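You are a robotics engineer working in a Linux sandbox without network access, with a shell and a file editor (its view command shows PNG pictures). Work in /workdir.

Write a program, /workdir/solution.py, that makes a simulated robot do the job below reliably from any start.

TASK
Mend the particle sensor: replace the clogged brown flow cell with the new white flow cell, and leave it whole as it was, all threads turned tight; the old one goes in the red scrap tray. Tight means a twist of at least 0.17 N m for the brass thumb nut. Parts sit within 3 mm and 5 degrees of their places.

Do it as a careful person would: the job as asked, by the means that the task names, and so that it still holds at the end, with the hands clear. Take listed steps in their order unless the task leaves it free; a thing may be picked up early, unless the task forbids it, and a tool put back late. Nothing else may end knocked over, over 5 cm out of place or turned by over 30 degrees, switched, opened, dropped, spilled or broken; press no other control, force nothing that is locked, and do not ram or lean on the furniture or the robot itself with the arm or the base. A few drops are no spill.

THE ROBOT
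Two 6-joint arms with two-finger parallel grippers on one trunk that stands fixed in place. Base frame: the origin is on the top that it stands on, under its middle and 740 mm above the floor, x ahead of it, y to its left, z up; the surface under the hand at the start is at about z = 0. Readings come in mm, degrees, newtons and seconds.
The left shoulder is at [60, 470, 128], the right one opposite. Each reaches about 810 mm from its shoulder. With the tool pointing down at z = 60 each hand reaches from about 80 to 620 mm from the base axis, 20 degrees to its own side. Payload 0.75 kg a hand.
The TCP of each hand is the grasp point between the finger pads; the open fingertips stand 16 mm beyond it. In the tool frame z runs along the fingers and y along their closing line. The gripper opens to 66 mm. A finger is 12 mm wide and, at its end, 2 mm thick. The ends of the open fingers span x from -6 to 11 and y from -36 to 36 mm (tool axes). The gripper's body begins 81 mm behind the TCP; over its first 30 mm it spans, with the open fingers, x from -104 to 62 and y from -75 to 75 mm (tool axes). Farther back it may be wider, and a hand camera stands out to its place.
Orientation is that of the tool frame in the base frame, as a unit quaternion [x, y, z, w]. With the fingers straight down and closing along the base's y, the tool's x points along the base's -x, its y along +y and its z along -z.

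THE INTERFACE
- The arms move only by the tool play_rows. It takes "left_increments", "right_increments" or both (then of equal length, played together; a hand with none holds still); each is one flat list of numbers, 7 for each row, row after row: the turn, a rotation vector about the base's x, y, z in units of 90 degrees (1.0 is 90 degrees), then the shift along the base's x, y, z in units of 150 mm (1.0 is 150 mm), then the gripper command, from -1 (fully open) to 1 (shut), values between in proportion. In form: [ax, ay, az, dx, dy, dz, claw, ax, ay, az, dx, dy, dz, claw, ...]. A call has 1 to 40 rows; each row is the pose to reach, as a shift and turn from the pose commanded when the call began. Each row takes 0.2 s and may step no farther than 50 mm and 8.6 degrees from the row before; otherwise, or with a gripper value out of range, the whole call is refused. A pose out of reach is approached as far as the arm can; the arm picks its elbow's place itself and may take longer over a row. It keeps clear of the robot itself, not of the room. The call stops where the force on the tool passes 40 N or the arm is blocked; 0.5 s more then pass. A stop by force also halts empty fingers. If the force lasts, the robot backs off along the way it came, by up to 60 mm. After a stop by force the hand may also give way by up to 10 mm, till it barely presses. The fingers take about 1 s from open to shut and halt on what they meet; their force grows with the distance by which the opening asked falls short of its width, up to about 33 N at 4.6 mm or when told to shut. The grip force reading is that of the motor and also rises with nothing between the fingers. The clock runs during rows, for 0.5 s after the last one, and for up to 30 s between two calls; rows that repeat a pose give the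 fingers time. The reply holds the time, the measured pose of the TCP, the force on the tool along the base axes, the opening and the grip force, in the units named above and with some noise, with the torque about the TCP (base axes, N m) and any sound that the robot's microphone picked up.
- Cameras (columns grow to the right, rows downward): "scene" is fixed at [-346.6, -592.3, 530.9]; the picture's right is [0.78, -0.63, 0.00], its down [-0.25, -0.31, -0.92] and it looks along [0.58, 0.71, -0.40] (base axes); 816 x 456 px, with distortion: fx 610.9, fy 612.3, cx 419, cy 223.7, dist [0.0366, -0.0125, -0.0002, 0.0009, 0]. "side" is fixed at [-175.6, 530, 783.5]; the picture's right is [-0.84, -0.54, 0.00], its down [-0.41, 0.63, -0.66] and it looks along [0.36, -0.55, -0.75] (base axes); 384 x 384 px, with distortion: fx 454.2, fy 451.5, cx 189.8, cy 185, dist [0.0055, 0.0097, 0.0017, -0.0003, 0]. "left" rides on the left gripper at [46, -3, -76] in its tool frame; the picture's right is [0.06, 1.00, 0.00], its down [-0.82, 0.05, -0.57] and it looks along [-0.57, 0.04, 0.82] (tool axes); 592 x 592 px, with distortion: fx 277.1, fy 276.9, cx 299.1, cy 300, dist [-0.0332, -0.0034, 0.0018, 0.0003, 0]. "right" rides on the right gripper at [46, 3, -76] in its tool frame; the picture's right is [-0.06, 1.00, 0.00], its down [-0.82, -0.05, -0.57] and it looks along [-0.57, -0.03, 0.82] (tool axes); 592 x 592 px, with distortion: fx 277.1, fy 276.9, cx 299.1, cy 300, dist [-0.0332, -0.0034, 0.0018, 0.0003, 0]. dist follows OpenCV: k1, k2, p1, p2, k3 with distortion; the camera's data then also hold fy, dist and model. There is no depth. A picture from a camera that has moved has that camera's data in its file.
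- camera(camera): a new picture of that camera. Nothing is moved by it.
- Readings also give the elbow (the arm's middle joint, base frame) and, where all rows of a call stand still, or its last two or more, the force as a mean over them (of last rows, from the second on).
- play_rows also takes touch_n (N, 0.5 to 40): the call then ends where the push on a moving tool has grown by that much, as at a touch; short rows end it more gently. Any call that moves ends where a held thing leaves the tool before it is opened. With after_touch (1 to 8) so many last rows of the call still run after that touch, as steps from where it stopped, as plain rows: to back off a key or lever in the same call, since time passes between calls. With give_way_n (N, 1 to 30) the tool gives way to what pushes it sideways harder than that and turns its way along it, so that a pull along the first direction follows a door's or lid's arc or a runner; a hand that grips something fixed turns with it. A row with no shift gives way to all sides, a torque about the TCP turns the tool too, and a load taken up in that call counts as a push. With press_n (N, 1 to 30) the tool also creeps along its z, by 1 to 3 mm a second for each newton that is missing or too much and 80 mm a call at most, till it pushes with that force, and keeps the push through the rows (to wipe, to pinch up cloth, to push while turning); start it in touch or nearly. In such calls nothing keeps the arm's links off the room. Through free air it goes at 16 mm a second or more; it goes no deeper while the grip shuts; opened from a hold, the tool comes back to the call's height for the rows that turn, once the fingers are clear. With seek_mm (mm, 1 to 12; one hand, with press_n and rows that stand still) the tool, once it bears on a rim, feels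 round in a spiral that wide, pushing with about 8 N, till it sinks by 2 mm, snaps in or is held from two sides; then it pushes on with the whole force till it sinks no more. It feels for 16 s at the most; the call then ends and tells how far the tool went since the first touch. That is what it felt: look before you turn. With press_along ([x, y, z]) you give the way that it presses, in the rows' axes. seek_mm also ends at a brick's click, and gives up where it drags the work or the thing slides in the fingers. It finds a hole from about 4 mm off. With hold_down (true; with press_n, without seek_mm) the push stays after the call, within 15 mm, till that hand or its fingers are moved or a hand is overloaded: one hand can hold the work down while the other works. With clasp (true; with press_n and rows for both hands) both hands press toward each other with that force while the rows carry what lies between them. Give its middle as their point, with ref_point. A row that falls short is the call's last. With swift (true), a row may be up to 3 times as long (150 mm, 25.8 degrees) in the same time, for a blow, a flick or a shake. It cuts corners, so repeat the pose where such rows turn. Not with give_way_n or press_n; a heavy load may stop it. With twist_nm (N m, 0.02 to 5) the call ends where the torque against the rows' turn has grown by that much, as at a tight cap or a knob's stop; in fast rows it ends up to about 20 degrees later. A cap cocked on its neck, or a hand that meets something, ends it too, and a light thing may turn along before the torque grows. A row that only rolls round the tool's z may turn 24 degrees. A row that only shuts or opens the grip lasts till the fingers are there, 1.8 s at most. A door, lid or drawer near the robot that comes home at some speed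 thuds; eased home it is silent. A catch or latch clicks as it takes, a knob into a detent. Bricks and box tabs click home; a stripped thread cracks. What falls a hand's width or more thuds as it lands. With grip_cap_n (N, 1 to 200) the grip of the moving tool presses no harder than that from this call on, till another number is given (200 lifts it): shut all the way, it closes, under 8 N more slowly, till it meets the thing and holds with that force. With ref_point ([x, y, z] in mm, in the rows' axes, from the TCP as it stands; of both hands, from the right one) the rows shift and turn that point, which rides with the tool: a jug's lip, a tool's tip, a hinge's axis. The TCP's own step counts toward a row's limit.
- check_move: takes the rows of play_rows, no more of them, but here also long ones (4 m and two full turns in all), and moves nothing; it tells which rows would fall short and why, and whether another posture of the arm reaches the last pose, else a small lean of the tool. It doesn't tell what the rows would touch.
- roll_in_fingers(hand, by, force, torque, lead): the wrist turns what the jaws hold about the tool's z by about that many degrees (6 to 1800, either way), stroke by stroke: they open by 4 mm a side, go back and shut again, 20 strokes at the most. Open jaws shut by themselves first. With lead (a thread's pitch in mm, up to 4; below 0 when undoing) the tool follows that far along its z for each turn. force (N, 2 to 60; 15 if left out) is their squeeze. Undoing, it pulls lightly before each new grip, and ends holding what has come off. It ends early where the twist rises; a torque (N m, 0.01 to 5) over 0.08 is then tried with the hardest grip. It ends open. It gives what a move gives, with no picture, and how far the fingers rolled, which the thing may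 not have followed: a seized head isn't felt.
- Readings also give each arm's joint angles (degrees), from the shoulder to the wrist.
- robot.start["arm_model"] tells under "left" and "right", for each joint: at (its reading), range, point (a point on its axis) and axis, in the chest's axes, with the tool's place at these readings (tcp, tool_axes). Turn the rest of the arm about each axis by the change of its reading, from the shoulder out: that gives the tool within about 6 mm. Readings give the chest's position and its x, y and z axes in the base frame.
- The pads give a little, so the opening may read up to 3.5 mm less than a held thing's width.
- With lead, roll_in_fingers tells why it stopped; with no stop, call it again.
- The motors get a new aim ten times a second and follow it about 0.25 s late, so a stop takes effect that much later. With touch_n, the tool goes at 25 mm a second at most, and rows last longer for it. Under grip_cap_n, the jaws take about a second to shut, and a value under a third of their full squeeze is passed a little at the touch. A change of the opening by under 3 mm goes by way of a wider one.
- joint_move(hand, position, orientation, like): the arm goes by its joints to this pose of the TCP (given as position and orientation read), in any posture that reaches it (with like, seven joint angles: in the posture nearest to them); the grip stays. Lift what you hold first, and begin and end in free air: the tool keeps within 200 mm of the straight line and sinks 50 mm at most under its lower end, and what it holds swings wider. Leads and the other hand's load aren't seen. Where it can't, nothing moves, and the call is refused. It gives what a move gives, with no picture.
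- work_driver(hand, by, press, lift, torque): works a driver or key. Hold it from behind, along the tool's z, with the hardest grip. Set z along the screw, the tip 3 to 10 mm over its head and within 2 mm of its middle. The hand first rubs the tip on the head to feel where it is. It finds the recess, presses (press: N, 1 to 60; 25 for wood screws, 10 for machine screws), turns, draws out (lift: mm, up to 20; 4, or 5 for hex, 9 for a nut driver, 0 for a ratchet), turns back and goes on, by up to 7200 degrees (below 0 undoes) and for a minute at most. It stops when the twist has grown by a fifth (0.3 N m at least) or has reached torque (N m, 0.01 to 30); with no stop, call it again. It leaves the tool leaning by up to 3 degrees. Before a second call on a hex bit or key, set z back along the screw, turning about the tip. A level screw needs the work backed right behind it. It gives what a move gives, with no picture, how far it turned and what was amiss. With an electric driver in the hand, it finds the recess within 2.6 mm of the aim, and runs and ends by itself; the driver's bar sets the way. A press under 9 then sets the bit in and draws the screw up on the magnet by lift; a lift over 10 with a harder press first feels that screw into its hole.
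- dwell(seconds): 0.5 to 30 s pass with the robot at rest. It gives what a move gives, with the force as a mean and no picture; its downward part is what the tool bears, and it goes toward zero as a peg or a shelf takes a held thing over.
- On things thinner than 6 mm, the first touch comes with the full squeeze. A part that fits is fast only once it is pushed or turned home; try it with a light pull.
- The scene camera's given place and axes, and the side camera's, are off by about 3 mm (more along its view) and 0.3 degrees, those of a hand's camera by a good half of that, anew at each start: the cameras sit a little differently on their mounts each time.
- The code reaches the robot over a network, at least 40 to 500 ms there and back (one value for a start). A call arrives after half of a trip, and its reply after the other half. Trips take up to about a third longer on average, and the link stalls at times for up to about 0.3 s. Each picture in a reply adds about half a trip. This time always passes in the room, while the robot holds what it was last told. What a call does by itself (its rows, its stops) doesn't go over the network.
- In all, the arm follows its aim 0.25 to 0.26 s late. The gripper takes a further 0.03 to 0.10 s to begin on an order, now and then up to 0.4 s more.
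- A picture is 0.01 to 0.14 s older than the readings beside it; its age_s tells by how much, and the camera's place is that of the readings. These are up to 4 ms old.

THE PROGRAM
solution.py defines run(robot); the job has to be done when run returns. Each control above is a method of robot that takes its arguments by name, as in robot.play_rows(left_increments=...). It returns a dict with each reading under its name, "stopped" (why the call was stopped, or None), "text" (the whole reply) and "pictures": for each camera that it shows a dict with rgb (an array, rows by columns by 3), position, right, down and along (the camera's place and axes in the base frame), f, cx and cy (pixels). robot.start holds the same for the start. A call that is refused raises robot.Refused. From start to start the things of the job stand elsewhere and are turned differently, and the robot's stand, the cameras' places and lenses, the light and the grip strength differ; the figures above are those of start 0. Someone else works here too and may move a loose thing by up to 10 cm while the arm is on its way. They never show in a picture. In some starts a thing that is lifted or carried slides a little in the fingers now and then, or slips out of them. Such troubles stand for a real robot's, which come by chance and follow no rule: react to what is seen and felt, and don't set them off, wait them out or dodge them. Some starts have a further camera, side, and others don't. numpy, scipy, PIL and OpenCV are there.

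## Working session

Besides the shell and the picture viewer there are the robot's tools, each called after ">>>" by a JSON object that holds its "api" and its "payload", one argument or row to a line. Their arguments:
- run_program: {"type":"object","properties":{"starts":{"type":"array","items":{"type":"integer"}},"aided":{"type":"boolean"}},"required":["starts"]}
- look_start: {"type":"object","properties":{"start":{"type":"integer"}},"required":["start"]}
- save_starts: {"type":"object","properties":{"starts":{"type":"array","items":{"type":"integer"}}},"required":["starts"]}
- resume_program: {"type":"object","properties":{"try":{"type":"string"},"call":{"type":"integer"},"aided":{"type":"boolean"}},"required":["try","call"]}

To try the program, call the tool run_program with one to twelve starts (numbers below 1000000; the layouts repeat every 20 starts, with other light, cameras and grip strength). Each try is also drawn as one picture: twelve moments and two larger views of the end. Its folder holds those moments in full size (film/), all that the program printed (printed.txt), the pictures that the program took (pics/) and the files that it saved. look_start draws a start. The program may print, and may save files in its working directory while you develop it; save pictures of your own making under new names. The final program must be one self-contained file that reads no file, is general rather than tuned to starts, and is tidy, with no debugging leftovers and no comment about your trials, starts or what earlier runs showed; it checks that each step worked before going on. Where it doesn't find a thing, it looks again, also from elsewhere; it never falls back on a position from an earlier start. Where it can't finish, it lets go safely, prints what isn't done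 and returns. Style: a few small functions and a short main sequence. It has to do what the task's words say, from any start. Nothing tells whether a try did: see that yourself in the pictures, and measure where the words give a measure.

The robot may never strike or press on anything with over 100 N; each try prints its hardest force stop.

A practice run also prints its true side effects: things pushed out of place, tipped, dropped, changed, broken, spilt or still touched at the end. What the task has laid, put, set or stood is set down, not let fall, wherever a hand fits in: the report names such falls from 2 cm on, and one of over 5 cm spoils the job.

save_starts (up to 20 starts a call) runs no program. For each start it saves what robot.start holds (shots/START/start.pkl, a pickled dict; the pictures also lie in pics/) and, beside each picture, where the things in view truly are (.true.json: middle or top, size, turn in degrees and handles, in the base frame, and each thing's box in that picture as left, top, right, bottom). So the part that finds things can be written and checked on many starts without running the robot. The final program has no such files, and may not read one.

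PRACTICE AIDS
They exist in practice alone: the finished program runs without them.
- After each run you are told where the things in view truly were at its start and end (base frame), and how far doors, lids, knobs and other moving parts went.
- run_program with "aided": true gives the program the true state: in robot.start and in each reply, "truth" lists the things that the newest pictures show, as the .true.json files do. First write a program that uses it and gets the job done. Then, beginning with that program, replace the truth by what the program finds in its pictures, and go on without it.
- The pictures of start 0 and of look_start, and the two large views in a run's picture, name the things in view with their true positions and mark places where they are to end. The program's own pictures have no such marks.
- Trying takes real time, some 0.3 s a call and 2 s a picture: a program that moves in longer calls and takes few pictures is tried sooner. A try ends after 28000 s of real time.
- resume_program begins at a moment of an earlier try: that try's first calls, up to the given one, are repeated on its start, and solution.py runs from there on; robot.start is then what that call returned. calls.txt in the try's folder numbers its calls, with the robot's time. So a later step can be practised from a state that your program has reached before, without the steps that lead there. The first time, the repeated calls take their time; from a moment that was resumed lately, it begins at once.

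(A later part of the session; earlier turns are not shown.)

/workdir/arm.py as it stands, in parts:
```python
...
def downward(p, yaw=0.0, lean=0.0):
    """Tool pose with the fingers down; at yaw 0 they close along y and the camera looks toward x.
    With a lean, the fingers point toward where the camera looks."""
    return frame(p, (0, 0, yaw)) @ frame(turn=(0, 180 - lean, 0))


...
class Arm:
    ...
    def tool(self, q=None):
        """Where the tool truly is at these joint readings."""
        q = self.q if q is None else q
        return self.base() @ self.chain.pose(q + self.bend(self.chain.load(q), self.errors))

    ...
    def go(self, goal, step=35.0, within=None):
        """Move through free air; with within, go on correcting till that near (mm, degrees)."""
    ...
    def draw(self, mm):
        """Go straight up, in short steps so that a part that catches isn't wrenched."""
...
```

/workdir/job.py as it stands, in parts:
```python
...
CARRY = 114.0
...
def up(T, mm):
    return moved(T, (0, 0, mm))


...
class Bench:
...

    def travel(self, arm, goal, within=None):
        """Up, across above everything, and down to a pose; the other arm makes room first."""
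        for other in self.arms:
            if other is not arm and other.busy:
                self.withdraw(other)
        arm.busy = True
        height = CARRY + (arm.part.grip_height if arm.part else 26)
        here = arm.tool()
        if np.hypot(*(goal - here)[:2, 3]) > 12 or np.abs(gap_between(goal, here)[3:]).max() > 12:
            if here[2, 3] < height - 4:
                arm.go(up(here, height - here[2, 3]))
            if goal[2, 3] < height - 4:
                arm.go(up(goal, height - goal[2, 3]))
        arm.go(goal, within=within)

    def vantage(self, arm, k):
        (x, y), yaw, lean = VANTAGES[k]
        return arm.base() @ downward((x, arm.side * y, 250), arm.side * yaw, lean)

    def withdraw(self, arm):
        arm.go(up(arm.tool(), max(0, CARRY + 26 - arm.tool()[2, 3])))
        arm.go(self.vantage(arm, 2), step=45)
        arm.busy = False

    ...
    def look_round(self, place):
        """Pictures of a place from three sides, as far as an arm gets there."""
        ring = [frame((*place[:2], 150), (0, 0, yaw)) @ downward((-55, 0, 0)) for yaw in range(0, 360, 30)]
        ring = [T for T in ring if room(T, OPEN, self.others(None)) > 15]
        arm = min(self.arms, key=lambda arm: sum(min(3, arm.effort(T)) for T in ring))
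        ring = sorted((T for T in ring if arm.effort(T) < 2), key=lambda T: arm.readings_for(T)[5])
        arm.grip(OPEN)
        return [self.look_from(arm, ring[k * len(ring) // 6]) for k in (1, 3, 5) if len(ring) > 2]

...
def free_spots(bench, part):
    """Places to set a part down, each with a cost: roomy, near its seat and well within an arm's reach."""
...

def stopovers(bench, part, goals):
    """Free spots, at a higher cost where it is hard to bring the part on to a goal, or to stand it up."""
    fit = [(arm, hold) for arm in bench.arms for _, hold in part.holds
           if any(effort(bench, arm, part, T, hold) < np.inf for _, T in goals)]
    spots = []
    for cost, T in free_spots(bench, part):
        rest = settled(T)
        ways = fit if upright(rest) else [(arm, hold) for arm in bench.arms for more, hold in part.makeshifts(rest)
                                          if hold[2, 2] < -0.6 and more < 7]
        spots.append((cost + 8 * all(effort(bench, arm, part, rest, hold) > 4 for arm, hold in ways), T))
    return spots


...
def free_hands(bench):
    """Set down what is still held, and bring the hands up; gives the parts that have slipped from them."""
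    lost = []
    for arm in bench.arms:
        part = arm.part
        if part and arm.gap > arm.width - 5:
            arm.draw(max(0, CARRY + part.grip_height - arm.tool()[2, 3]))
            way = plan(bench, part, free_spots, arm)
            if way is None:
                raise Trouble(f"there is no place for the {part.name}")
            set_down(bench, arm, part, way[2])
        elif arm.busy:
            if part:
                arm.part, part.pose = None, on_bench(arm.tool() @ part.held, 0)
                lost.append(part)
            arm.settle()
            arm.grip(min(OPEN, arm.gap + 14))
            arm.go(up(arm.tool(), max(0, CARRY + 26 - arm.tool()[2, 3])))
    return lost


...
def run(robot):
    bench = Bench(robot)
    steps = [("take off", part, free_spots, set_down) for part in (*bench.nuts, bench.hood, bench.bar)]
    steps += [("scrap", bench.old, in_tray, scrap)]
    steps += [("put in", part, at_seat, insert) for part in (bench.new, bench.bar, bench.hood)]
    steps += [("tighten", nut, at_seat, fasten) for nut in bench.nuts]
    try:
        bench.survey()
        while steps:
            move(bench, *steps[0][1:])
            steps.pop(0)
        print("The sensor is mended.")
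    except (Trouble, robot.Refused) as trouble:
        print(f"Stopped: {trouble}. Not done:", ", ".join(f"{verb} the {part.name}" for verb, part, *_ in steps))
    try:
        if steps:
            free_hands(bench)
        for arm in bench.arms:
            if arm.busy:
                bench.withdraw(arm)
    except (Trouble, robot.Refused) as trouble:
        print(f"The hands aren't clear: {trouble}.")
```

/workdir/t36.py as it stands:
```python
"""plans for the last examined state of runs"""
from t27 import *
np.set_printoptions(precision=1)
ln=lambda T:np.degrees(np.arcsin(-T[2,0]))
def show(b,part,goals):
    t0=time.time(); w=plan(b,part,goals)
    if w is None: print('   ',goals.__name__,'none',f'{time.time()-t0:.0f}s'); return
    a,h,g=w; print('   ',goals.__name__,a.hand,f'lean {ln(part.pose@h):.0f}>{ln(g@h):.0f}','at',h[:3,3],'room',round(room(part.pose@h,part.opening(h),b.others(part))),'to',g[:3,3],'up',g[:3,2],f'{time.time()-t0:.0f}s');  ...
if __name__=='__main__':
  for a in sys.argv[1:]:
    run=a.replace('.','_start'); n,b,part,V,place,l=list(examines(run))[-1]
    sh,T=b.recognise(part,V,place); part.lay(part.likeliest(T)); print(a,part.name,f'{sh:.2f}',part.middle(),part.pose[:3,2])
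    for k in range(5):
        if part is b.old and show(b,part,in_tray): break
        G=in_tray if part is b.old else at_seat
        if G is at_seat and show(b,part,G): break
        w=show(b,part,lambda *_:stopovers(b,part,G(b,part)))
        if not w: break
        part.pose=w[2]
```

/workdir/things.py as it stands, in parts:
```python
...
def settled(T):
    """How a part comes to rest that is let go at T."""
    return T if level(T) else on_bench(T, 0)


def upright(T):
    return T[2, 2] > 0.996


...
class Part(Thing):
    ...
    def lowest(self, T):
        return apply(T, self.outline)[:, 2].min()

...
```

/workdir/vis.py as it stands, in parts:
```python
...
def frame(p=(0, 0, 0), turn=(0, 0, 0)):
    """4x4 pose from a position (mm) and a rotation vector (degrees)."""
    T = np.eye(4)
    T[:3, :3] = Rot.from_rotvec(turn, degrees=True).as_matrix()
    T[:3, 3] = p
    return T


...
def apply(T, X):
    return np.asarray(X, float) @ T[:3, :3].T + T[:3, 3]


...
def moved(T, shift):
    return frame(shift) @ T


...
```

```bash
cd /workdir && sed -n 292,312p job.py; cat arm.py
```

```text
            part.held = held
        part.pose = arm.tool() @ part.held
        return view


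def effort(bench, arm, part, T, hold):
    """What it costs to have the hand on a part that lies at T: for lack of room, and for stretching."""
    tool, home = T @ hold, part.seated(T)
    free = room(tool, part.opening(hold), [t for t in bench.others(part) if not (home and on_sensor(t.pose))])
    strain = arm.effort(tool, bench.others(part)) if free > 2 else np.inf
    if strain == np.inf:
        return np.inf
    inward = -T[1, 3] / 2 if home and part.round else 0
    return max(strain, arm.effort(moved(tool, (0, inward, CARRY - T[2, 3])))) + max(0, 25 - free) / 6 + 8 / free


def plan(bench, part, goals, holding=None):
    """The cheapest arm, hold and goal for moving a part, or None; ways that went wrong before cost more."""
    holds = part.holds * bool(upright(part.pose)) + ([] if goals is at_seat or part.seated() else part.makeshifts(part.pose))
    ways = [(0, holding, holding.hold)] if holding else [
        (cost + effort(bench, arm, part, part.pose, hold) + sum(a is arm and np.allclose(h, hold) for a, h in part.failed),
from kin import *
from scipy.optimize import least_squares

OPEN = 66.0
FINGER = np.array([(6.6, 0, 18.6), (6.6, 2, 18.9), (19.6, 19.75, -36), (30, 19.75, -50.8), (30, 80, -50.8),
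                   (-23.5, 80, -66.7), (-23.5, 9, -66.7), (-31, 8, -51), (-3.5, 0, 18.5)])


class Trouble(Exception):
    """A step didn't work out."""


def downward(p, yaw=0.0, lean=0.0):
    """Tool pose with the fingers down; at yaw 0 they close along y and the camera looks toward x.
    With a lean, the fingers point toward where the camera looks."""
    return frame(p, (0, 0, yaw)) @ frame(turn=(0, 180 - lean, 0))


def heading(T):
    """The yaw of a tool or a thing."""
    return np.degrees(np.arctan2(-T[0, 1], T[1, 1]))


class Arm:
    """One arm, steered by true poses in the sensor's frame.

    Its errors are learnt from pictures of the sensor: six joint offsets, three joints' sag under load,
    the camera's seat on the hand, and the sensor's pose in the base frame."""

    DOUBT = np.r_[[2.5] * 6, 0.1, 0.3, 0.1, [1.7] * 3, [0.25] * 3, 60, 60, 0.5, 0.05, 0.05, 5.0]

    def __init__(self, robot, hand):
        start = robot.start
        self.robot, self.hand, self.side = robot, hand, 1 if hand == "left" else -1
        self.chain = Chain(start["arm_model"][hand], np.array(start["chest position"]))
        self.mount = inv(self.chain.home) @ View(start["pictures"][hand]).T
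        self.usual = 0.2 * np.eye(21)[7]
        self.errors = self.usual.copy()
        self.sightings, self.lag, self.opening = [], np.zeros((2, 6)), OPEN
        self.part = self.hold = self.width = self.bench = self.stop = None
        self.busy = False
        self.take(start)
        self.aim = self.chain.pose(self.q)

    def take(self, reply):
        self.reply = reply
        self.q = read_angles(self.chain, reply, self.hand)
        self.gap, self.push = reply[self.hand + "_finger_gap"], reply[self.hand + "_ft_force"][2]

    def base(self, errors=None):
        """The base frame, as seen from the sensor."""
        errors = self.errors if errors is None else errors
        return inv(frame(errors[15:18], errors[18:]))

    def bend(self, load, errors):
        d = errors[:6].copy()
        d[[1, 2, 4]] += errors[6:9] * load[[1, 2, 4]]
        return d

    def tool(self, q=None):
        """Where the tool truly is at these joint readings."""
        q = self.q if q is None else q
        return self.base() @ self.chain.pose(q + self.bend(self.chain.load(q), self.errors))

    def eye(self):
        """The camera's pose in the tool's frame."""
        return nudged(self.mount, self.errors[9:15])

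    def readings_for(self, T, q=None):
        """The joint readings at which the tool truly has this pose, or None if it is out of reach."""
        true = self.chain.angles(inv(self.base()) @ T, self.chain.at if q is None else q)
        if true is None:
            return None
        q = true - self.bend(self.chain.load(true - self.errors[:6]), self.errors)
        return q if min(self.chain.margin(q), self.chain.margin(true)) > 0 else None

    def effort(self, T, things=()):
        """What a pose costs the arm: little with the elbow bent and the wrist unwound; inf at a joint's end,
        with the hand too flat, or where the forearm comes near one of the things."""
        near = np.linalg.norm(T[:3, 3] - apply(self.base(), self.chain.points[1])) < 720
        q = self.readings_for(T) if near and T[2, 2] < -0.42 else None
        if q is None or self.chain.margin(q) < 4 or q[2] < 20 or abs(q[5]) > 160:
            return np.inf
        forearm = apply(self.base(), np.linspace(*self.chain.solve(q)[2][[2, 4]], 12))
        if any(thing.clearance(forearm) < 45 for thing in things):
            return np.inf
        return max(0, 55 - q[2]) / 15 + abs(q[5]) / 400 + 5 * (T[2, 2] > -0.55)

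    def expect(self, T):
        """Take the sensor to stand at T, as this arm has reckoned so far."""
        T = inv(self.base()) @ T
        self.usual[[15, 16, 20]] = self.errors[[15, 16, 20]] = *T[:2, 3], heading(T)

    def sighted(self, view, T, cov):
        """Learn from a picture in which the sensor seemed to lie at T."""
        view.T = inv(T) @ view.T
        lever = np.eye(6)
        lever[:3, 3:] = -np.radians(np.cross(np.eye(3), (view.T @ inv(self.eye()))[:3, 3]))
        cov = lever @ cov @ lever.T + np.diag([0.3] * 3 + [0.07] * 3) ** 2
        self.sightings.append((view.q, self.chain.load(view.q), view.T, np.linalg.inv(np.linalg.cholesky(cov))))

        def misses(errors):
            base, unmount = self.base(errors), inv(nudged(self.mount, errors[9:15]))
            return np.concatenate([(errors - self.usual) / self.DOUBT] + [
                weight @ gap_between(camera @ unmount, base @ self.chain.pose(q + self.bend(load, errors)))
                for q, load, camera, weight in self.sightings])
        self.errors = least_squares(misses, self.errors, loss="soft_l1", f_scale=2, x_scale=self.DOUBT,
                                    max_nfev=12 if len(self.sightings) < 7 else 3).x

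    def look(self):
        view = View(self.robot.camera(camera=self.hand)["pictures"][self.hand])
        view.q = self.q
        self.place_view(view)
        for side in (-1, 1):
            corners = (FINGER + [0, self.gap / 2, 0]) * [1, side, 1]
            outline = np.vstack([np.linspace(a, b, 8) for a, b in zip(corners, np.roll(corners, -1, 0))])
            uv = np.rint(view.project(apply(self.tool(), outline))).astype(np.int32)
            cv2.fillPoly(view.free, [uv], 0)
            cv2.polylines(view.free, [uv], True, 0, 9)
        return view

    def place_view(self, view):
        view.T = self.tool(view.q) @ self.eye()
        return view

    def trail(self, q, way=0):
        """How far each joint's command has to lead it to move it that way (-1, 1) or to leave it at rest (0)."""
        load = abs(self.chain.load(q)[1])
        middle = np.array([0, -0.17 * load, -0.5, 0, 0, 0]) + self.lag[0]
        return middle + way * (np.array([0.2, 0.14 * load, 0.33, 0.13, 0.17, 0.17]) + self.lag[1])

    def play(self, aims, **options):
        """Command these poses, one for each row. False if the call was stopped."""
        for first in range(0, len(aims), 40):
            rows = []
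            for T in aims[first:first + 40]:
                d = gap_between(T, self.aim)
                rows += [*d[3:] / 90, *d[:3] / 150, 1 - 2 * self.opening / OPEN]
            self.take(self.robot.play_rows(**{self.hand + "_increments": [float(r) for r in rows]}, **options))
            self.aim = T
            self.stop = self.reply["stopped"]
            if self.stop:
                self.settle()
            if self.part and self.gap < self.width - 5:
                raise Trouble(f"the {self.part.name} slipped from the fingers")
            if self.stop:
                return False
        return True

    def path(self, goal, step):
        """Joint readings along the straight way to a pose, eased at both ends."""
        end, here = self.readings_for(goal, self.q), self.tool()[:3, 3]
        if end is None:
            raise Trouble(f"the {self.hand} arm can't reach {goal[:3, 3].round()}")
        coarse = [self.chain.pose(q) for q in np.linspace(self.q, end, 7)]
        turn = 6 * max(np.linalg.norm(gap_between(A, B)[3:]) for A, B in zip(coarse, coarse[1:]))
        n = int(np.ceil(1.57 * max(np.linalg.norm(goal[:3, 3] - here) / step, turn / min(7.5, step), 0.1)))
        out = []
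        for t in (1 - np.cos(np.linspace(0, np.pi, n + 1)[1:])) / 2:
            q = self.q + t * (end - self.q)
            T = self.tool(q)
            T[:3, 3] = here + t * (goal[:3, 3] - here)
            straight = self.readings_for(T, q)
            out.append(q if straight is None else straight)
        return out

    def follow(self, path, free=True, least=0.03, **options):
        """Lead the joints along a path. In free air, learn from where they end and take the strain off."""
        at, way, aims = self.q, np.zeros(6), [self.aim]
        for q in path:
            moves = np.abs(q - at) > least
            way, at = np.where(moves, np.sign(q - at), way), np.where(moves, q, at)
            d = gap_between(self.chain.pose(at + self.trail(q, way)), aims[-1])
            n = int(max(np.linalg.norm(d[:3]) / 48, np.linalg.norm(d[3:]) / 8.3)) + 1
            aims += [nudged(aims[-1], d * (k + 1) / n) for k in range(n)]
        done = self.play(aims[1:] + aims[-1:] * 3 + [self.chain.pose(at + self.trail(at))] * free, **options)
        if done and free and np.abs(at - self.q).max() < 1.5:
            short = np.clip(at - self.q, -0.4, 0.4) * np.abs(way)
            self.lag += [0.45 * short, 0.35 * short * way]
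            self.lag[1] = np.clip(self.lag[1], -0.1, 0.3)
        return done

    def off(self, goal):
        return np.abs(gap_between(goal, self.tool()) * [1, 1, 0.4, 1, 1, 1.5]).max()

    def go(self, goal, step=35.0, within=None):
        """Move through free air; with within, go on correcting till that near (mm, degrees)."""
        path = self.path(goal, step)
        done = self.follow(path)
        for _ in range(6 if within else 0):
            if not done or self.off(goal) < within or self.push > 15:
                break
            done = self.follow(path[-1:], least=np.array([0.04, 0.15, 0.06, 0.08, 0.08, 0.12]))
        if not done or self.off(goal) > 10:
            raise Trouble(f"the {self.hand} arm didn't get to {goal[:3, 3].round()}: {self.stop}")

    def draw(self, mm):
        """Go straight up, in short steps so that a part that catches isn't wrenched."""
        start = self.tool()
        for rise in np.linspace(0, mm, int(mm / 7) + 2)[1:]:
            self.follow(self.path(moved(start, (0, 0, rise)), 35)[-1:], free=False)
            if start[2, 3] + rise - self.tool()[2, 3] > 9:
                self.relax()
                raise Trouble(f"the {self.hand} hand is held back")

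    def relax(self):
        """Stop pushing."""
        self.play([self.chain.pose(self.q + self.trail(self.q))] * 2)

    def seek(self):
        """Feel round for the hole that the held part rests beside."""
        lower = self.chain.pose(self.readings_for(moved(self.tool(), (0, 0, -10)), self.q))
        down = (lower - self.chain.pose(self.q))[:3, 3]
        self.relax()
        if self.play([self.aim] * 2, press_n=8, seek_mm=3, press_along=(down / np.linalg.norm(down)).tolist()):
            self.settle()

    def settle(self):
        """Command the present pose afresh."""
        self.aim = self.chain.pose(self.q + self.trail(self.q))
        self.take(self.robot.joint_move(hand=self.hand, position=self.aim[:3, 3].tolist(),
                                        orientation=Rot.from_matrix(self.aim[:3, :3]).as_quat().tolist(),
                                        like=np.insert(self.q, 2, 0).tolist()))

    def grip(self, opening):
        self.opening = opening
        self.play([self.aim] * 2)

    def wound(self):
        """The wrist's angle, clockwise as seen from behind the fingers."""
        return self.q[5] * self.chain.spin

    def roll(self, degrees, step=23.5, **options):
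        n = int(abs(degrees) / step) + 1
        aims = [self.aim @ frame(turn=(0, 0, degrees * k / n)) for k in range(1, n + 1)]
        return self.play(aims + aims[-1:], **options)
```

```bash
cd /workdir && cat trace.txt; cat e2.py; cat t39.py; cat summ.py
```

```text
# ---- development tracing ----
import sys, time, pickle, traceback, functools
np.set_printoptions(precision=1, suppress=True, linewidth=250)
class _D: troubles=0; tr=[]; depth=0; n=0; clock=0; bench=None; truth={}; S=None
class _Robot:
    def __init__(s,r): s.r=r; s.start=r.start; s.Refused=r.Refused
    def __getattr__(s,k):
        f=getattr(s.r,k)
        def g(**a):
            r=f(**a); _D.n+=1; _D.clock=r.get('clock',_D.clock); _D.last=r
            if _D.clock>2400 or _D.troubles>5: raise SystemError('dev clock cap')
            if 'truth' in r and k=='camera': _D.tr.append((_D.n,r['truth']))
            if r.get('heard') or r.get('stopped'): _log('!!',r.get('heard',''),(r.get('stopped') or '')[:110])
            for l in r.get('text','').split('\n'):
                if 'out of reach' in l or 'short' in l: _log('!!',l[:200])
            return r
        return g
def _log(*a): print(f'{_D.n:4d} {_D.clock:5.0f} '+' '*_D.depth+' '.join(_f(x) for x in a),file=_D.out)
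def _f(x):
    if isinstance(x,np.ndarray): return (str(gap_between(x,np.eye(4))) if x.shape==(4,4) and x[2,2]>0 else f'tool{x[:3,3]}y{heading(x):.0f}' if x.shape==(4,4) else str(x) if x.size<22 else '..').replace('  ',' ').replace('  ',' ').replace('[ ','[')
    if isinstance(x,Arm): return x.hand[0].upper()
    if isinstance(x,Thing): return x.name.split()[0]
    if isinstance(x,(float,np.floating)): return f'{x:.2f}'
    if isinstance(x,tuple): return '('+' '.join(_f(y) for y in x)+')'
    if isinstance(x,(Bench,View,list)): return ''
    return getattr(x,'__name__',str(x))
def _true(part):
    out=[]
    for t in _D.last.get('truth',[]):
        if part.name in t['name'] and 'centre' in t and _D.S is not None: out.append(f"T{(np.array(t['centre'][:2])-_D.S).tolist()}z{t['foot_top_z'][0]}y{t['yaw']+90}t{t['tilt']}".replace('.0',''))
    return ' '.join(out)
def _wrap(owner,name,before=None,after=None):
    f=owner[name] if isinstance(owner,dict) else getattr(owner,name)
    @functools.wraps(f)
    def g(*a,**k):
        if before: _log(name,*before(*a,**k)); _D.depth+=1
        try: r=f(*a,**k)
        except Trouble as e:
            if not hasattr(e,'told'): e.told=1; _D.troubles+=1+2*('to be seen' in str(e)); _log('TROUBLE in',name,str(e))
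            raise
        finally:
            if before: _D.depth-=1
        if after: _log(name+':',*after(r,*a,**k))
        return r
    owner.__setitem__(name,g) if isinstance(owner,dict) else setattr(owner,name,g)
_G=globals(); _F=lambda a:(np.array(a.reply[a.hand+'_ft_force']),)
_args=lambda *a,**k:a
for _n in ('set_down','scrap','insert','fasten','unscrew','screw_on','free_hands','let_go','square_up'): _wrap(_G,_n,_args)
def _checkpoint(bench,part,*a):
    _D.move+=1; _D.troubles=0; _D.rows=0; _D.drop=_D.drops.get(str(_D.move))
    pickle.dump((_D.n,_D.S,_state(bench)),open(f'state{_D.n}.pkl','wb')); return (part,*a,'cpu',time.process_time())
def _state(b):
    return ([{k:v for k,v in a.__dict__.items() if k not in('robot','reply','chain','part')} for a in b.arms],[t.pose for t in b.things])
_wrap(_G,'move',_checkpoint)
_wrap(_G,'plan',after=lambda r,*a,**k:(r and (r[0],r[1],f'lean{np.degrees(np.arccos(-r[1][2,2])):.0f}',r[2]),))
_wrap(_G,'lower',after=lambda r,a,*x,**k:(r,a.tool()@a.part.held,*_F(a),_true(a.part)))
_wrap(_G,'comes_off',after=lambda r,a:(r,a.tool(),*_F(a)))
_wrap(_G,'tighten',after=lambda r,a,i:(r,i,a.wound(),twist(a)))
_wrap(_G,'holding',after=lambda r,a:(r,a.gap,a.width))
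_wrap(_G,'regrip',after=lambda r,a,n,t,w:(float(t),a.tool(),a.gap))
_wrap(Arm,'seek',after=lambda r,a:(a.tool()@a.part.held,*_F(a),_true(a.part)))
_wrap(Arm,'draw',after=lambda r,a,mm:(a.tool(),*_F(a)))
_wrap(Arm,'go',after=lambda r,a,T,*x,**k:(a,T,'off',gap_between(a.tool(),T),k.get('within') or ''))
_wrap(Arm,'sighted',after=lambda r,a,v,T,c:(a,T,_D.share))
_wrap(Bench,'spot_sensor',after=lambda r,b,a,v:(r,a.errors[15:]))
_wrap(Bench,'calibrate',after=lambda r,b,a:(a.errors,))
_wrap(Bench,'examine',lambda b,p,x:(p,x),after=lambda r,b,p,x:(r,p,p.pose if p.pose is not None else '',np.array(_D.joint)*100,_true(p)))
_wrap(Bench,'find_tray',after=lambda r,b,v:(b.tray.pose,_true(b.tray)))
_fj=fit_jointly; _D.joint=[0]; _D.jn=-1
def fit_jointly(*a,**k):
    r=_fj(*a,**k)
    if _D.jn!=_D.n or np.mean(r[1][-3:])>np.mean(_D.joint): _D.joint=r[1][-3:]; _D.jn=_D.n
    return r
_wrap(Bench,'check',after=lambda r,b,a,p,**k:(r,p,p.pose,_D.share,_true(p)))
_wrap(Bench,'regard',after=lambda r,b,a:(gap_between(a.part.held@a.hold,np.eye(4)),a.part.pose,np.array(_D.shares[-4:])*100,a.gap,_true(a.part)))
_wrap(Bench,'pinpoint',after=lambda r,b,a,p:(p.pose,_D.share,a.gap,_true(p)))
_wrap(_G,'start_thread',after=lambda r,*a:(r,))
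_wrap(Bench,'survey',after=lambda r,b:(b.leaflet.pose,b.tray.pose,b.new.pose))
_wrap(Bench,'locate',lambda b,p,*a:(p,))
_fit=fit_pose; _D.shares=[]
def fit_pose(*a,**k):
    r=_fit(*a,**k); _D.share=r[1]; _D.shares.append(r[1]); return r
_look=Arm.look
def _lk(a):
    v=_look(a); _D.views.append((_D.n,a.hand,v.q,v.T.copy(),a.eye(),a.gap)); return v
Arm.look=_lk; _D.views=[]
_run=run
_D.move=-1; _D.drops={}; _D.drop=None; _play=Arm.play
def _pl(a,aims,**k):
    if a.part and _D.drop is not None and a.opening==0:
        n=_D.drop-_D.rows; _D.rows+=len(aims)
        if n<len(aims):
            _D.drop=None; part,a.part=a.part,None; n=max(n,0); a.opening=0
            m=max(0,n-2); _play(a,aims[:m]) if m else None
            a.opening=min(OPEN,a.width+7); _play(a,aims[m:n+1]); _log('DROP',part,a.tool()@part.held,'row',_D.rows-len(aims)+n,'of call',n,len(aims))
            a.opening=0; a.part=part; _play(a,[a.aim]*5); aims=aims[n+1:]
            if not aims: return True
    return _play(a,aims,**k)
Arm.play=_pl
_follow=Arm.follow; _D.fol=[]
def _fw(a,path,free=True,**k):
    q0,lag,aim=a.q.copy(),a.lag.copy(),a.aim.copy(); r=_follow(a,path,free,**k)
    _D.fol.append((_D.n,a.hand,q0,np.array(path),free,k,lag,aim,a.aim.copy(),a.q.copy(),r,a.reply[a.hand+'_ft_force'])); return r
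Arm.follow=_fw
def _resume(robot):
    import json
    cfg=json.load(open('/workdir/resume.json')); r=_Robot(robot); now=r.start
    r.start=pickle.load(open(f"/workdir/runs/{cfg['run']}/start.pkl",'rb'))
    b=Bench(r); _D.n,_D.S,(arms,poses)=pickle.load(open(f"/workdir/runs/{cfg['run']}/state{cfg['call']}.pkl",'rb'))
    b.things+=[Thing("arm",ARM_FOOT),Thing("arm",ARM_FOOT),Thing("mast",MAST)]; b.sensor.shape=OPENED
    for a,d in zip(b.arms,arms): a.__dict__.update(d); a.take(now) if 'left_joint angles' in now else None
    for t,p in zip(b.things,poses): t.pose=p
    _D.move=cfg.get('move',0)-1; exec(open('/workdir/'+cfg['code']).read(),_G); experiment(r,b)
def run(robot):
    import os,json
    if os.path.exists('/workdir/drops.json'): _D.drops=json.load(open('/workdir/drops.json')).get(os.getcwd().split('start')[-1],{})
    _D.out=open('log.txt','w',1); _log('cwd',os.getcwd(),_D.drops); _D.last=robot.start; pickle.dump(robot.start,open('start.pkl','wb'))
    for t in robot.start.get('truth',[]):
        if 'hood' in t['name']: _D.S=np.array(t['centre'][:2])
    try: _run(_Robot(robot)) if robot.start.get('clock',0)<1 else _resume(robot)
    except BaseException: traceback.print_exc(file=_D.out); raise
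    finally: _log('END cpu',time.process_time()); pickle.dump(_D.views,open('looks.pkl','wb')); pickle.dump(_D.fol,open('fol.pkl','wb')); pickle.dump((_D.S,_D.tr),open('truth.pkl','wb'))
def experiment(r,b):
    b.sensor.colour=None
    for a in b.arms: a.busy=False; a.settle()
    arm=b.arms[1]; arm.busy=True; arm.opening=OPEN
    b.hood.pose=frame((-143,-102.2,28.8),(-2.3,-90,-2.3))
    def let_go(bench,arm,part,pose):
        arm.relax(); arm.part=None; part.lay(pose); arm.grip(OPEN); T=arm.tool()
        for mm in (0,8,16,24,32,45):
            if mm: arm.go(backed(T,mm),step=20)
            bench.look(arm); _log('backed',mm,arm.tool(),_true(part))
        return True
    _G['let_go']=let_go
    move(b,b.hood,free_spots,set_down)
"""plan chains for made-up fallen poses"""
from t36 import *
def chain(run,n,name,centre,turn,G):
    b=bench_at(run,n); part={'hood':b.hood,'bar':b.bar,'nut':b.nuts[0]}[name]
    T=frame(turn=(0,0,centre[2]))@frame(turn=turn)@frame(-part.centre); T=moved(T,(centre[0],centre[1],0)); part.pose=moved(T,(0,0,-part.lowest(T)))
    print(run,name,centre,turn)
    for k in range(4):
        t0=time.time(); w=plan(b,part,G); done=w is not None
        if not w: w=plan(b,part,lambda *_:stopovers(b,part,G(b,part)))
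        if not w: print('    none'); return
        a,h,g=w; print('   ','goal' if done else 'stop',a.hand,'tilt %.0f>%.0f'%tuple(np.degrees(np.arccos(-(U@h)[2,2])) for U in (part.pose,g)),'hold',h[:3,3],'to',g[:3,3],'up',g[:3,2],'room %.0f'%room(g@h,part.opening(h),b.others(part)),'low %.1f'%apply(g@h,hand_points(round(part.opening(h))))[:,2].min(),f'{time.time()-t0:.0f}s',flush=True)
        if done: return
        part.pose=settled(g)
C=[('025_start4',200,'hood',(-65,82,0),(0,-97,0),free_spots),('025_start4',200,'hood',(-65,82,0),(0,97,0),free_spots),('025_start4',200,'hood',(-65,-82,0),(0,-97,0),free_spots),('025_start4',200,'hood',(-65,-82,0),(0,97,0),free_spots),
 ('025_start9',225,'bar',(151,156,91),(0,90,0),free_spots),('025_start5',450,'bar',(-90,40,10),(0,90,0),at_seat),('025_start5',450,'bar',(100,-40,70),(0,90,0),at_seat),('025_start5',450,'bar',(0,200,90),(0,90,0),at_seat)]
for c in C[int(sys.argv[1])::2]: chain(*c)
"""python3 summ.py 021 : short digest of dev logs"""
import sys,glob,re,pickle,numpy as np
for d in sorted(glob.glob(f'runs/{sys.argv[1]}_start*'),key=lambda d:int(d.split('start')[1])):
    L=open(d+'/log.txt').read().split('\n'); out=[]
    for l in L:
        w=l.split()
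        if len(w)<3 or not w[0].isdigit(): continue
        if w[2]=='move': out.append(f"|{w[3][:2]}{w[1]}")
        elif w[2]=='plan:' and len(w)>3 and 'lean' in l: m=re.search(r'\((.).*?y(-?\d+) lean(\d+)',l); out.append(m[1]+(f"~{m[3]}" if m[3]!='0' else '') if m else '?')
        elif w[2]=='seek:': out.append('seek')
        elif w[2]=='start_thread:': out.append('ok' if float(w[3]) else 'MISS')
        elif w[2]=='tighten:': out.append('t'+w[3][1:])
        elif w[2]=='TROUBLE': out.append(f"[{w[0]} {' '.join(w[5:])}]")
        elif w[2]=='locate' and len(out): out.append('loc')
        elif w[2]=='DROP': out.append('DROP'+w[0])
        elif w[2]=='tip_over': out.append('tip')
        elif w[2]=='examine:' and (len(out) or w[3]!='True'): out.append('x'+w[3][0])
        elif w[2]=='!!' and 'force' in l: out.append('FORCE'+w[0])
        elif w[2]=='regard:':
            v=[float(x) for x in re.search(r'\[(.*?)\]',l)[1].split()]
            if abs(v[2])>4.5 or abs(v[4])>4 or abs(v[0])>3.5: out.append(f"slid({v[0]:.0f},{v[2]:.0f},{v[4]:.0f})")
    o=[]
    for x in out:
        if not o or o[-1]!=x: o.append(x)
    print(d.split('start')[1],' '.join(o)[:int(sys.argv[2]) if len(sys.argv)>2 else 420])
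```

```bash
cd /workdir && mkdir -p old/b027 && cp vis.py kin.py arm.py things.py job.py old/b027/ && python3 - <<'EOF'
s=open('job.py').read()
s=s.replace('''    def travel(self, arm, goal, within=None):
''','''    def ceiling(self):
        """A height that nothing on the bench reaches."""
        resting = [p for p in self.parts if p.pose is not None and all(arm.part is not p for arm in self.arms)]
        return max([CARRY] + [apply(p.pose, p.outline)[:, 2].max() + 9 for p in resting])

    def headroom(self, arm, *poses):
        """How high a hand has to be to pass over everything, with what it holds turned as in these poses."""
        return self.ceiling() + max(T[2, 3] - arm.part.lowest(T @ arm.part.held) if arm.part else 26 for T in poses)

    def rise(self, arm):
        here = arm.tool()
        arm.go(up(here, max(0, self.headroom(arm, here) - here[2, 3])))

    def travel(self, arm, goal, within=None):
''')
s=s.replace('''        arm.busy = True
        height = CARRY + (arm.part.grip_height if arm.part else 26)
        here = arm.tool()
''','''        arm.busy, here = True, arm.tool()
        height = self.headroom(arm, here, goal)
''')
s=s.replace('''        arm.go(up(arm.tool(), max(0, CARRY + 26 - arm.tool()[2, 3])))
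        arm.go(self.vantage(arm, 2), step=45)
''','''        self.rise(arm)
        arm.go(self.vantage(arm, 2), step=45)
''')
s=s.replace('''        ring = [frame((*place[:2], 150), (0, 0, yaw)) @ downward((-55, 0, 0)) for yaw in range(0, 360, 30)]
''','''        over = (*place[:2], self.ceiling() + 36)
        ring = [frame(over, (0, 0, yaw)) @ downward((-55, 0, 0)) for yaw in range(0, 360, 30)]
''')
s=s.replace("moved(tool, (0, inward, CARRY - T[2, 3]))","moved(tool, (0, inward, CARRY - part.lowest(T)))")
s=s.replace("arm.draw(max(0, CARRY + part.grip_height - arm.tool()[2, 3]))","arm.draw(max(0, bench.headroom(arm, arm.tool()) - arm.tool()[2, 3]))")
s=s.replace("            arm.go(up(arm.tool(), max(0, CARRY + 26 - arm.tool()[2, 3])))\n    return lost","            bench.rise(arm)\n    return lost")
s=s.replace('''def stopovers(bench, part, goals):''','''def standing_spots(bench, part):
    return [(cost, T) for cost, T in free_spots(bench, part) if upright(settled(T))]


def stopovers(bench, part, goals):''')
s=s.replace('("take off", part, free_spots, set_down)','("take off", part, standing_spots, set_down)')
open('job.py','w').write(s)
EOF
grep -n "CARRY" job.py; cat t36.py | head -30; sed -i 's/free_spots)/standing_spots)/g' t39.py
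(python3 t39.py 0 & python3 t39.py 1; wait) 2>&1 | cut -c1-200
```

```text
5:CARRY = 114.0
91:        return max([CARRY] + [apply(p.pose, p.outline)[:, 2].max() + 9 for p in resting])
318:    return max(strain, arm.effort(moved(tool, (0, inward, CARRY - part.lowest(T))))) + max(0, 25 - free) / 6 + 8 / free
533:        bench.travel(arm, up(goal, CARRY - 4) @ inv(part.held))
"""plans for the last examined state of runs"""
from t27 import *
np.set_printoptions(precision=1)
ln=lambda T:np.degrees(np.arcsin(-T[2,0]))
def show(b,part,goals):
    t0=time.time(); w=plan(b,part,goals)
    if w is None: print('   ',goals.__name__,'none',f'{time.time()-t0:.0f}s'); return
    a,h,g=w; print('   ',goals.__name__,a.hand,f'lean {ln(part.pose@h):.0f}>{ln(g@h):.0f}','at',h[:3,3],'room',round(room(part.pose@h,part.opening(h),b.others(part))),'to',g[:3,3],'up',g[:3,2],f'{time.time()-t0:.0f}s'); return w
if __name__=='__main__':
  for a in sys.argv[1:]:
    run=a.replace('.','_start'); n,b,part,V,place,l=list(examines(run))[-1]
    sh,T=b.recognise(part,V,place); part.lay(part.likeliest(T)); print(a,part.name,f'{sh:.2f}',part.middle(),part.pose[:3,2])
    for k in range(5):
        if part is b.old and show(b,part,in_tray): break
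        G=in_tray if part is b.old else at_seat
        if G is at_seat and show(b,part,G): break
        w=show(b,part,lambda *_:stopovers(b,part,G(b,part)))
        if not w: break
        part.pose=w[2]
025_start4 hood (-65, 82, 0) (0, 97, 0)
    stop left tilt 21>20 hold [-32.   56.6  29. ] to [-178.1  243.5   27.9] up [ 1. -0.  0.] room 39 low 41.1 2s
025_start4 hood (-65, 82, 0) (0, -97, 0)
    stop left tilt 7>0 hold [32. 45. 29.] to [-120.1  243.3   27.9] up [-1.  0.  0.] room 44 low 43.9 2s
    stop left tilt 0>0 hold [-32.   0.  29.] to [-178.1  243.5   27.9] up [ 1. -0.  0.] room 57 low 43.9 2s
    stop left tilt 0>0 hold [32.  0. 29.] to [-120.1  243.3   27.9] up [-1.  0.  0.] room 57 low 43.9 2s
    stop left tilt 0>0 hold [-32.   0.  29.] to [-178.1  243.5   27.9] up [ 1. -0.  0.] room 57 low 43.9 2s
    stop left tilt 0>0 hold [32.  0. 29.] to [-120.1  243.3   27.9] up [-1.  0.  0.] room 57 low 43.9 2s
    stop left tilt 0>0 hold [-32.   0.  29.] to [-178.1  243.5   27.9] up [ 1. -0.  0.] room 57 low 43.9 2s
    stop left tilt 0>0 hold [32.  0. 29.] to [-120.1  243.3   27.9] up [-1.  0.  0.] room 57 low 43.9 2s
025_start4 hood (-65, -82, 0) (0, 97, 0)
    stop right tilt 7>0 hold [-32. -45.  29.] to [  75.9 -267.    27.9] up [ 1. -0.  0.] room 38 low 43.9 1s
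025_start4 hood (-65, -82, 0) (0, -97, 0)
    stop right tilt 7>0 hold [32.  0. 29.] to [ 133.9 -267.1   27.9] up [-1.  0.  0.] room 43 low 43.9 2s
    stop right tilt 0>0 hold [-32.   0.  29.] to [  75.9 -267.    27.9] up [ 1. -0.  0.] room 43 low 43.9 2s
    stop right tilt 0>0 hold [32. -0. 29.] to [ 133.9 -267.1   27.9] up [-1.  0.  0.] room 43 low 43.9 2s
    stop right tilt 0>0 hold [-32.   0.  29.] to [  75.9 -267.    27.9] up [ 1. -0.  0.] room 43 low 43.9 2s
    stop right tilt 0>0 hold [32. -0. 29.] to [ 133.9 -267.1   27.9] up [-1.  0.  0.] room 43 low 43.9 2s
    stop right tilt 0>0 hold [-32.   0.  29.] to [  75.9 -267.    27.9] up [ 1. -0.  0.] room 43 low 43.9 2s
    stop right tilt 0>0 hold [32. -0. 29.] to [ 133.9 -267.1   27.9] up [-1.  0.  0.] room 43 low 43.9 2s
025_start9 bar (151, 156, 91) (0, 90, 0)
    goal left tilt 20>41 hold [-11.3  24.5   5.2] to [ 38.7 218.9  11.2] up [-0.6 -0.6  0.6] room 8 low 1.9 1s
025_start5 bar (-90, 40, 10) (0, 90, 0)
    stop right tilt 0>36 hold [-12.   -0.    5.1] to [-213.2 -107.7   11.2] up [0.8 0.  0.6] room 60 low 3.4 1s
    goal right tilt 0>0 hold [ 0.   0.  19.5] to [ 0.  0. 68.] up [0. 0. 1.] room 13 low 71.5 0s
025_start5 bar (100, -40, 70) (0, 90, 0)
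    stop right tilt 0>36 hold [-12.   20.4   5.2] to [-206.2  -47.5   11.2] up [-0.8 -0.   0.6] room 30 low 3.4 1s
    goal right tilt 20>20 hold [ 0.   0.  19.5] to [ 0.  0. 68.] up [0. 0. 1.] room 13 low 68.7 0s
025_start5 bar (0, 200, 90) (0, 90, 0)
    stop left tilt 0>36 hold [-12.   -0.    5.2] to [ 43.2 213.   11.2] up [-0.8 -0.   0.6] room 60 low 3.4 2s
    goal left tilt 20>20 hold [ 0.   0.  19.5] to [ 0.  0. 68.] up [0. 0. 1.] room 13 low 68.7 0s
```

```bash
cd /workdir && python3 summ.py 026 900 | grep -E "^(2|9) "; grep -n -E "TROUBLE|plan:|examine:|DROP|!!|check:" runs/026_start9/log.txt | cut -c1-220 | head -70
```

```text
2 |th106 R DROP90 [91 the thumb nut slipped from the fingers] loc xT loc xT loc xT loc xT loc xT loc xT loc xT loc xT loc xT loc xT [277 the thumb nut couldn't be moved]
9 |th101 R |th219 L FORCE165 |ho351 L |ke392 L DROP215 [216 the keeper bar slipped from the fingers] loc xT ? |br512 L |wh562 R DROP315 [316 the white flow cell slipped from the fingers] loc xF xT R~45 R |ke970 L |ho1022 L |th1066 R DROP552 [553 the thumb nut slipped from the fingers] loc xT R~63 R~45 loc xT [654 the thumb nut doesn't stand where it was put] R loc xT R loc xT R loc xT R loc xT R loc xT ? R~45 R ok t.29 |th1892 L ok t.28
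44:  47   101  examine: True white [15.7 -138.7 -0.4 -0. -0. 104.4] [91.6 90.3 85.5] T[15, -138]z0y104t0
47:  47   101  plan: (R tool[0. 0. 20.5]y90 lean0 [-73.7 -233.7 0.  0.  0. -0.5])
50:  51   112  check: True thumb [0.2 -74.4 87.6 0.3 0.3 0. ] 0.83 T[0, 74]z88y0t0 T[0, -74]z88y0t0
53:  53   114  check: True thumb [0. -74. 87.6 0.6 0.9 0. ] 0.85 T[0, 74]z88y0t0 T[0, -74]z88y0t0
84: 103   219    check: True thumb [-72.5 -234.4 -1. -0. -0. -4.5] 0.57 T[0, 74]z88y0t0 T[-72, -236]z0y-5t0
86: 103   219  plan: (L tool[0. 0. 20.5]y-90 lean0 [-55.2 186.2 0. 0. 0. -0.5])
91: 109   231  check: True thumb [0.2 74.5 87.4 0. 0.6 0. ] 0.85 T[0, 74]z88y0t0 T[-72, -236]z0y-5t0
94: 111   233  check: True thumb [-0. 74.1 87.4 0. 1.8 0. ] 0.81 T[0, 74]z88y0t0 T[-72, -236]z0y-5t0
124: 165   346   !!  stopped in row 3 (left hand): the force on the tool passed its limit at 45 N (the readings are from after the 
128: 170   351    check: True thumb [-56.1 189.4 -1. 0. 0. -4.5] 0.68 T[-56, 190]z0y-34t0 T[-72, -236]z0y-5t0
130: 170   351  plan: (L tool[0. 0. 47.]y-90 lean0 [-145.5 142.1 0.  0.  0. -0.5])
135: 176   360  check: True hood [0.1 -0.1 30. -0.1 0. -0.1] 0.99 T[0, 0]z30y0t0
138: 178   362  check: True hood [0. -0. 30.1 -0. 0. -0.1] 0.98 T[0, 0]z30y0t0
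152: 198   392    check: True hood [-146.1 143.2 0.5 -0.  0. -0.6] 0.99 T[-146, 143]z0y-1t0
154: 198   392  plan: (L tool[0. 0. 19.5]y-90 lean0 [35.6 216.4 0. 0. 0. 44.4])
158: 203   400  check: True keeper [0.1 0.1 67.3 -0.4 0.1 -0.1] 0.99 T[0, 0]z68y0t0
161: 205   403  check: True keeper [0.2 0. 67.5 -0.3 0.2 -0.1] 0.99 T[0, 0]z68y0t0
168: 215   417   !! thud 
169: 215   417   DROP keeper [27.9 171.5 114.2 -0.4 -0. 35.2] row 24 of call 6 14
170: 216   419   TROUBLE in go the keeper bar slipped from the fingers
181: 233   463   examine: True keeper [99.8 112.6 13.2 -66.7 70.9 66.7] [89. 95.8 74.2] T[99, 118]z0y267t90
182: 233   463  plan: (L [-11.3 4.1 5.1 77.6 54.3 54.3] lean90 [32.7 213.9 11.1 -20.7 50.8 41. ])
185: 238   474  check: True keeper tool[101.5 112.3 12.9]y87 0.90 T[99, 118]z0y267t90
187: 243   481  check: True keeper tool[100.7 112.2 12.9]y87 0.82 T[99, 118]z0y267t90
201: 263   512    check: True keeper [28.9 211.1 0.2 -0. -0. 42.8] 0.99 T[30, 212]z0y223t180
203: 263   512  plan: (L tool[0. 0. 50.]y-90 lean0 [143.4 301.3 4. 0. 0. 55. ])
208: 269   522  check: True brown [-0.1 -0.5 18.6 0.2 -0. 0.2] 0.72 T[0, 0]z18y0t0
211: 272   526  check: True brown [-0.1 0.2 19. -0.3 0.3 -0.1] 0.83 T[0, 0]z18y0t0
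220: 283   544   plan: (L tool[0. 0. 50.]y-90 lean0 [129. 298.6 4. 0. 0. 55. ])
229: 296   562     check: True brown [130.2 297.7 5. -0. 0. 54.8] 0.95 T[130, 298]z4y55t0
231: 296   562  plan: (R tool[0. 0. 50.]y-90 lean0 [0. 0. 18. 0. 0. 180.])
236: 303   575  check: True white [15.4 -138.1 -0.7 -0. -0. 104.3] 0.96 T[15, -138]z0y104t0
238: 307   580  check: True white [14.9 -137.8 0.3 0. -0. 104.3] 0.89 T[15, -138]z0y104t0
245: 315   592   !! thud 
246: 315   592   DROP white [12.7 -105.4 116.6 -0.2 -0.4 121.3] row 21 of call 4 20
247: 316   594   TROUBLE in go the white flow cell slipped from the fingers
258: 333   633   examine: False white [12.4 -104.9 0.  0.  0. 121.4] [51.2 40.7 47. ] T[-65, -358]z0y44t90
263: 340   660   examine: False white [12.4 -104.9 0.  0.  0. 121.4] [42.7 42.6 47.5] T[-65, -358]z0y44t90
271: 351   694   examine: False white [12.4 -104.9 0.  0.  0. 121.4] [46.6 37.5 33. ] T[-65, -358]z0y44t90
279: 362   725   examine: False white [12.4 -104.9 0.  0.  0. 121.4] [50.4 34.6 52.4] T[-65, -358]z0y44t90
284: 367   745   examine: False white [12.4 -104.9 0.  0.  0. 121.4] [50.4 34.6 52.4] T[-65, -358]z0y44t90
292: 378   775   examine: False white [12.4 -104.9 0.  0.  0. 121.4] [52.4 48.1 32.5] T[-65, -358]z0y44t90
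303: 393   812   examine: False white [12.4 -104.9 0.  0.  0. 121.4] [35. 41.4 45. ] T[-65, -358]z0y44t90
313: 407   860   examine: True white tool[-87.4 -379.9 9. ]y44 [78.2 86. 93.7] T[-65, -358]z0y44t90
314: 407   860  plan: None
315: 407   860  plan: (R tool[-9.1 0. 33.5]y-0 lean45 [15.5 -218.1 0.  0.  0. 89.3])
318: 412   877  check: True white [-88.3 -379.  9. -34.6 85.1 34.6] 0.88 T[-65, -358]z0y44t90
320: 414   879  check: True white [-88.3 -378.8 9. -34.3 85.2 34.3] 0.82 T[-65, -358]z0y44t90
334: 433   911    check: True white [15.6 -215.4 -0.1 0. -0. 89.2] 0.80 T[16, -218]z0y89t0
335: 433   911  plan: (R tool[0. 0. 50.]y90 lean0 [0. 0. 18. 0. 0. 0.])
339: 439   924  check: True white [16. -217.8 -0.  0.  0. 89.1] 0.94 T[16, -218]z0y89t0
341: 441   926  check: True white [16.3 -217.6 0.5 0. -0. 88.6] 0.87 T[16, -218]z0y89t0
360: 470   970    check: True white [-0.1 -0. 18.6 -0.1 0.3 0.1] 0.64 T[0, 0]z18y0t0
362: 470   970  plan: (L tool[0. 0. 19.5]y-90 lean0 [0. 0. 68. 0. 0. 0.])
367: 477   983  check: True keeper [30.8 211.3 -1. -0. -0. 42.8] 1.00 T[30, 212]z0y223t180
369: 479   986  check: True keeper [31. 211. -0.6 -0. -0. 42.8] 0.99 T[30, 212]z0y223t180
388: 504  1022    check: True keeper [0.1 -0.3 67.3 -0.5 0.1 -0.2] 0.99 T[0, 0]z68y180t180
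390: 504  1022  plan: (L tool[0. 0. 47.]y-90 lean0 [0. 0. 30. 0. 0. 0.])
394: 510  1031  check: True hood [-146.2 143.1 0.3 0. -0. -0.7] 0.97 T[-146, 143]z0y-1t0
396: 512  1033  check: True hood [-146.1 142.7 0.1 -0. -0. -0.7] 1.00 T[-146, 143]z0y-1t0
413: 535  1066    check: True hood [0.2 -0.6 30.1 -0.1 0.1 0.2] 0.99 T[0, -1]z30y0t0
415: 535  1066  plan: (R tool[0. 0. 20.5]y90 lean0 [0. -74. 88. 0. 0. 0.])
420: 542  1080  check: True thumb [-73.1 -235.2 -1. -0. -0. -4.5] 0.70 T[-56, 190]z0y-34t0 T[-72, -236]z0y-5t0
422: 544  1082  check: True thumb [-72.8 -234.9 -1.  0.  0. -4.5] 0.69 T[-56, 190]z0y-34t0 T[-72, -236]z0y-5t0
430: 552  1094    !! thud 
431: 552  1094    DROP thumb [-57. -184.5 111.1 0.2 0. 29.9] row 26 of call 9 35
432: 553  1096    TROUBLE in go the thumb nut slipped from the fingers
443: 570  1130   examine: True thumb [97.4 -152.5 10.4 -6.6 -82.4 -7.7] [68.4 70.2 75.1] T[-56, 190]z0y-34t0 T[87, -150]z-3y175t90
444: 570  1130  plan: None
445: 570  1130  plan: (R tool[10.7 0. 15.5]y0 lean63 [1. -177.7 11.9 68.8 -69.6 68.8])
```

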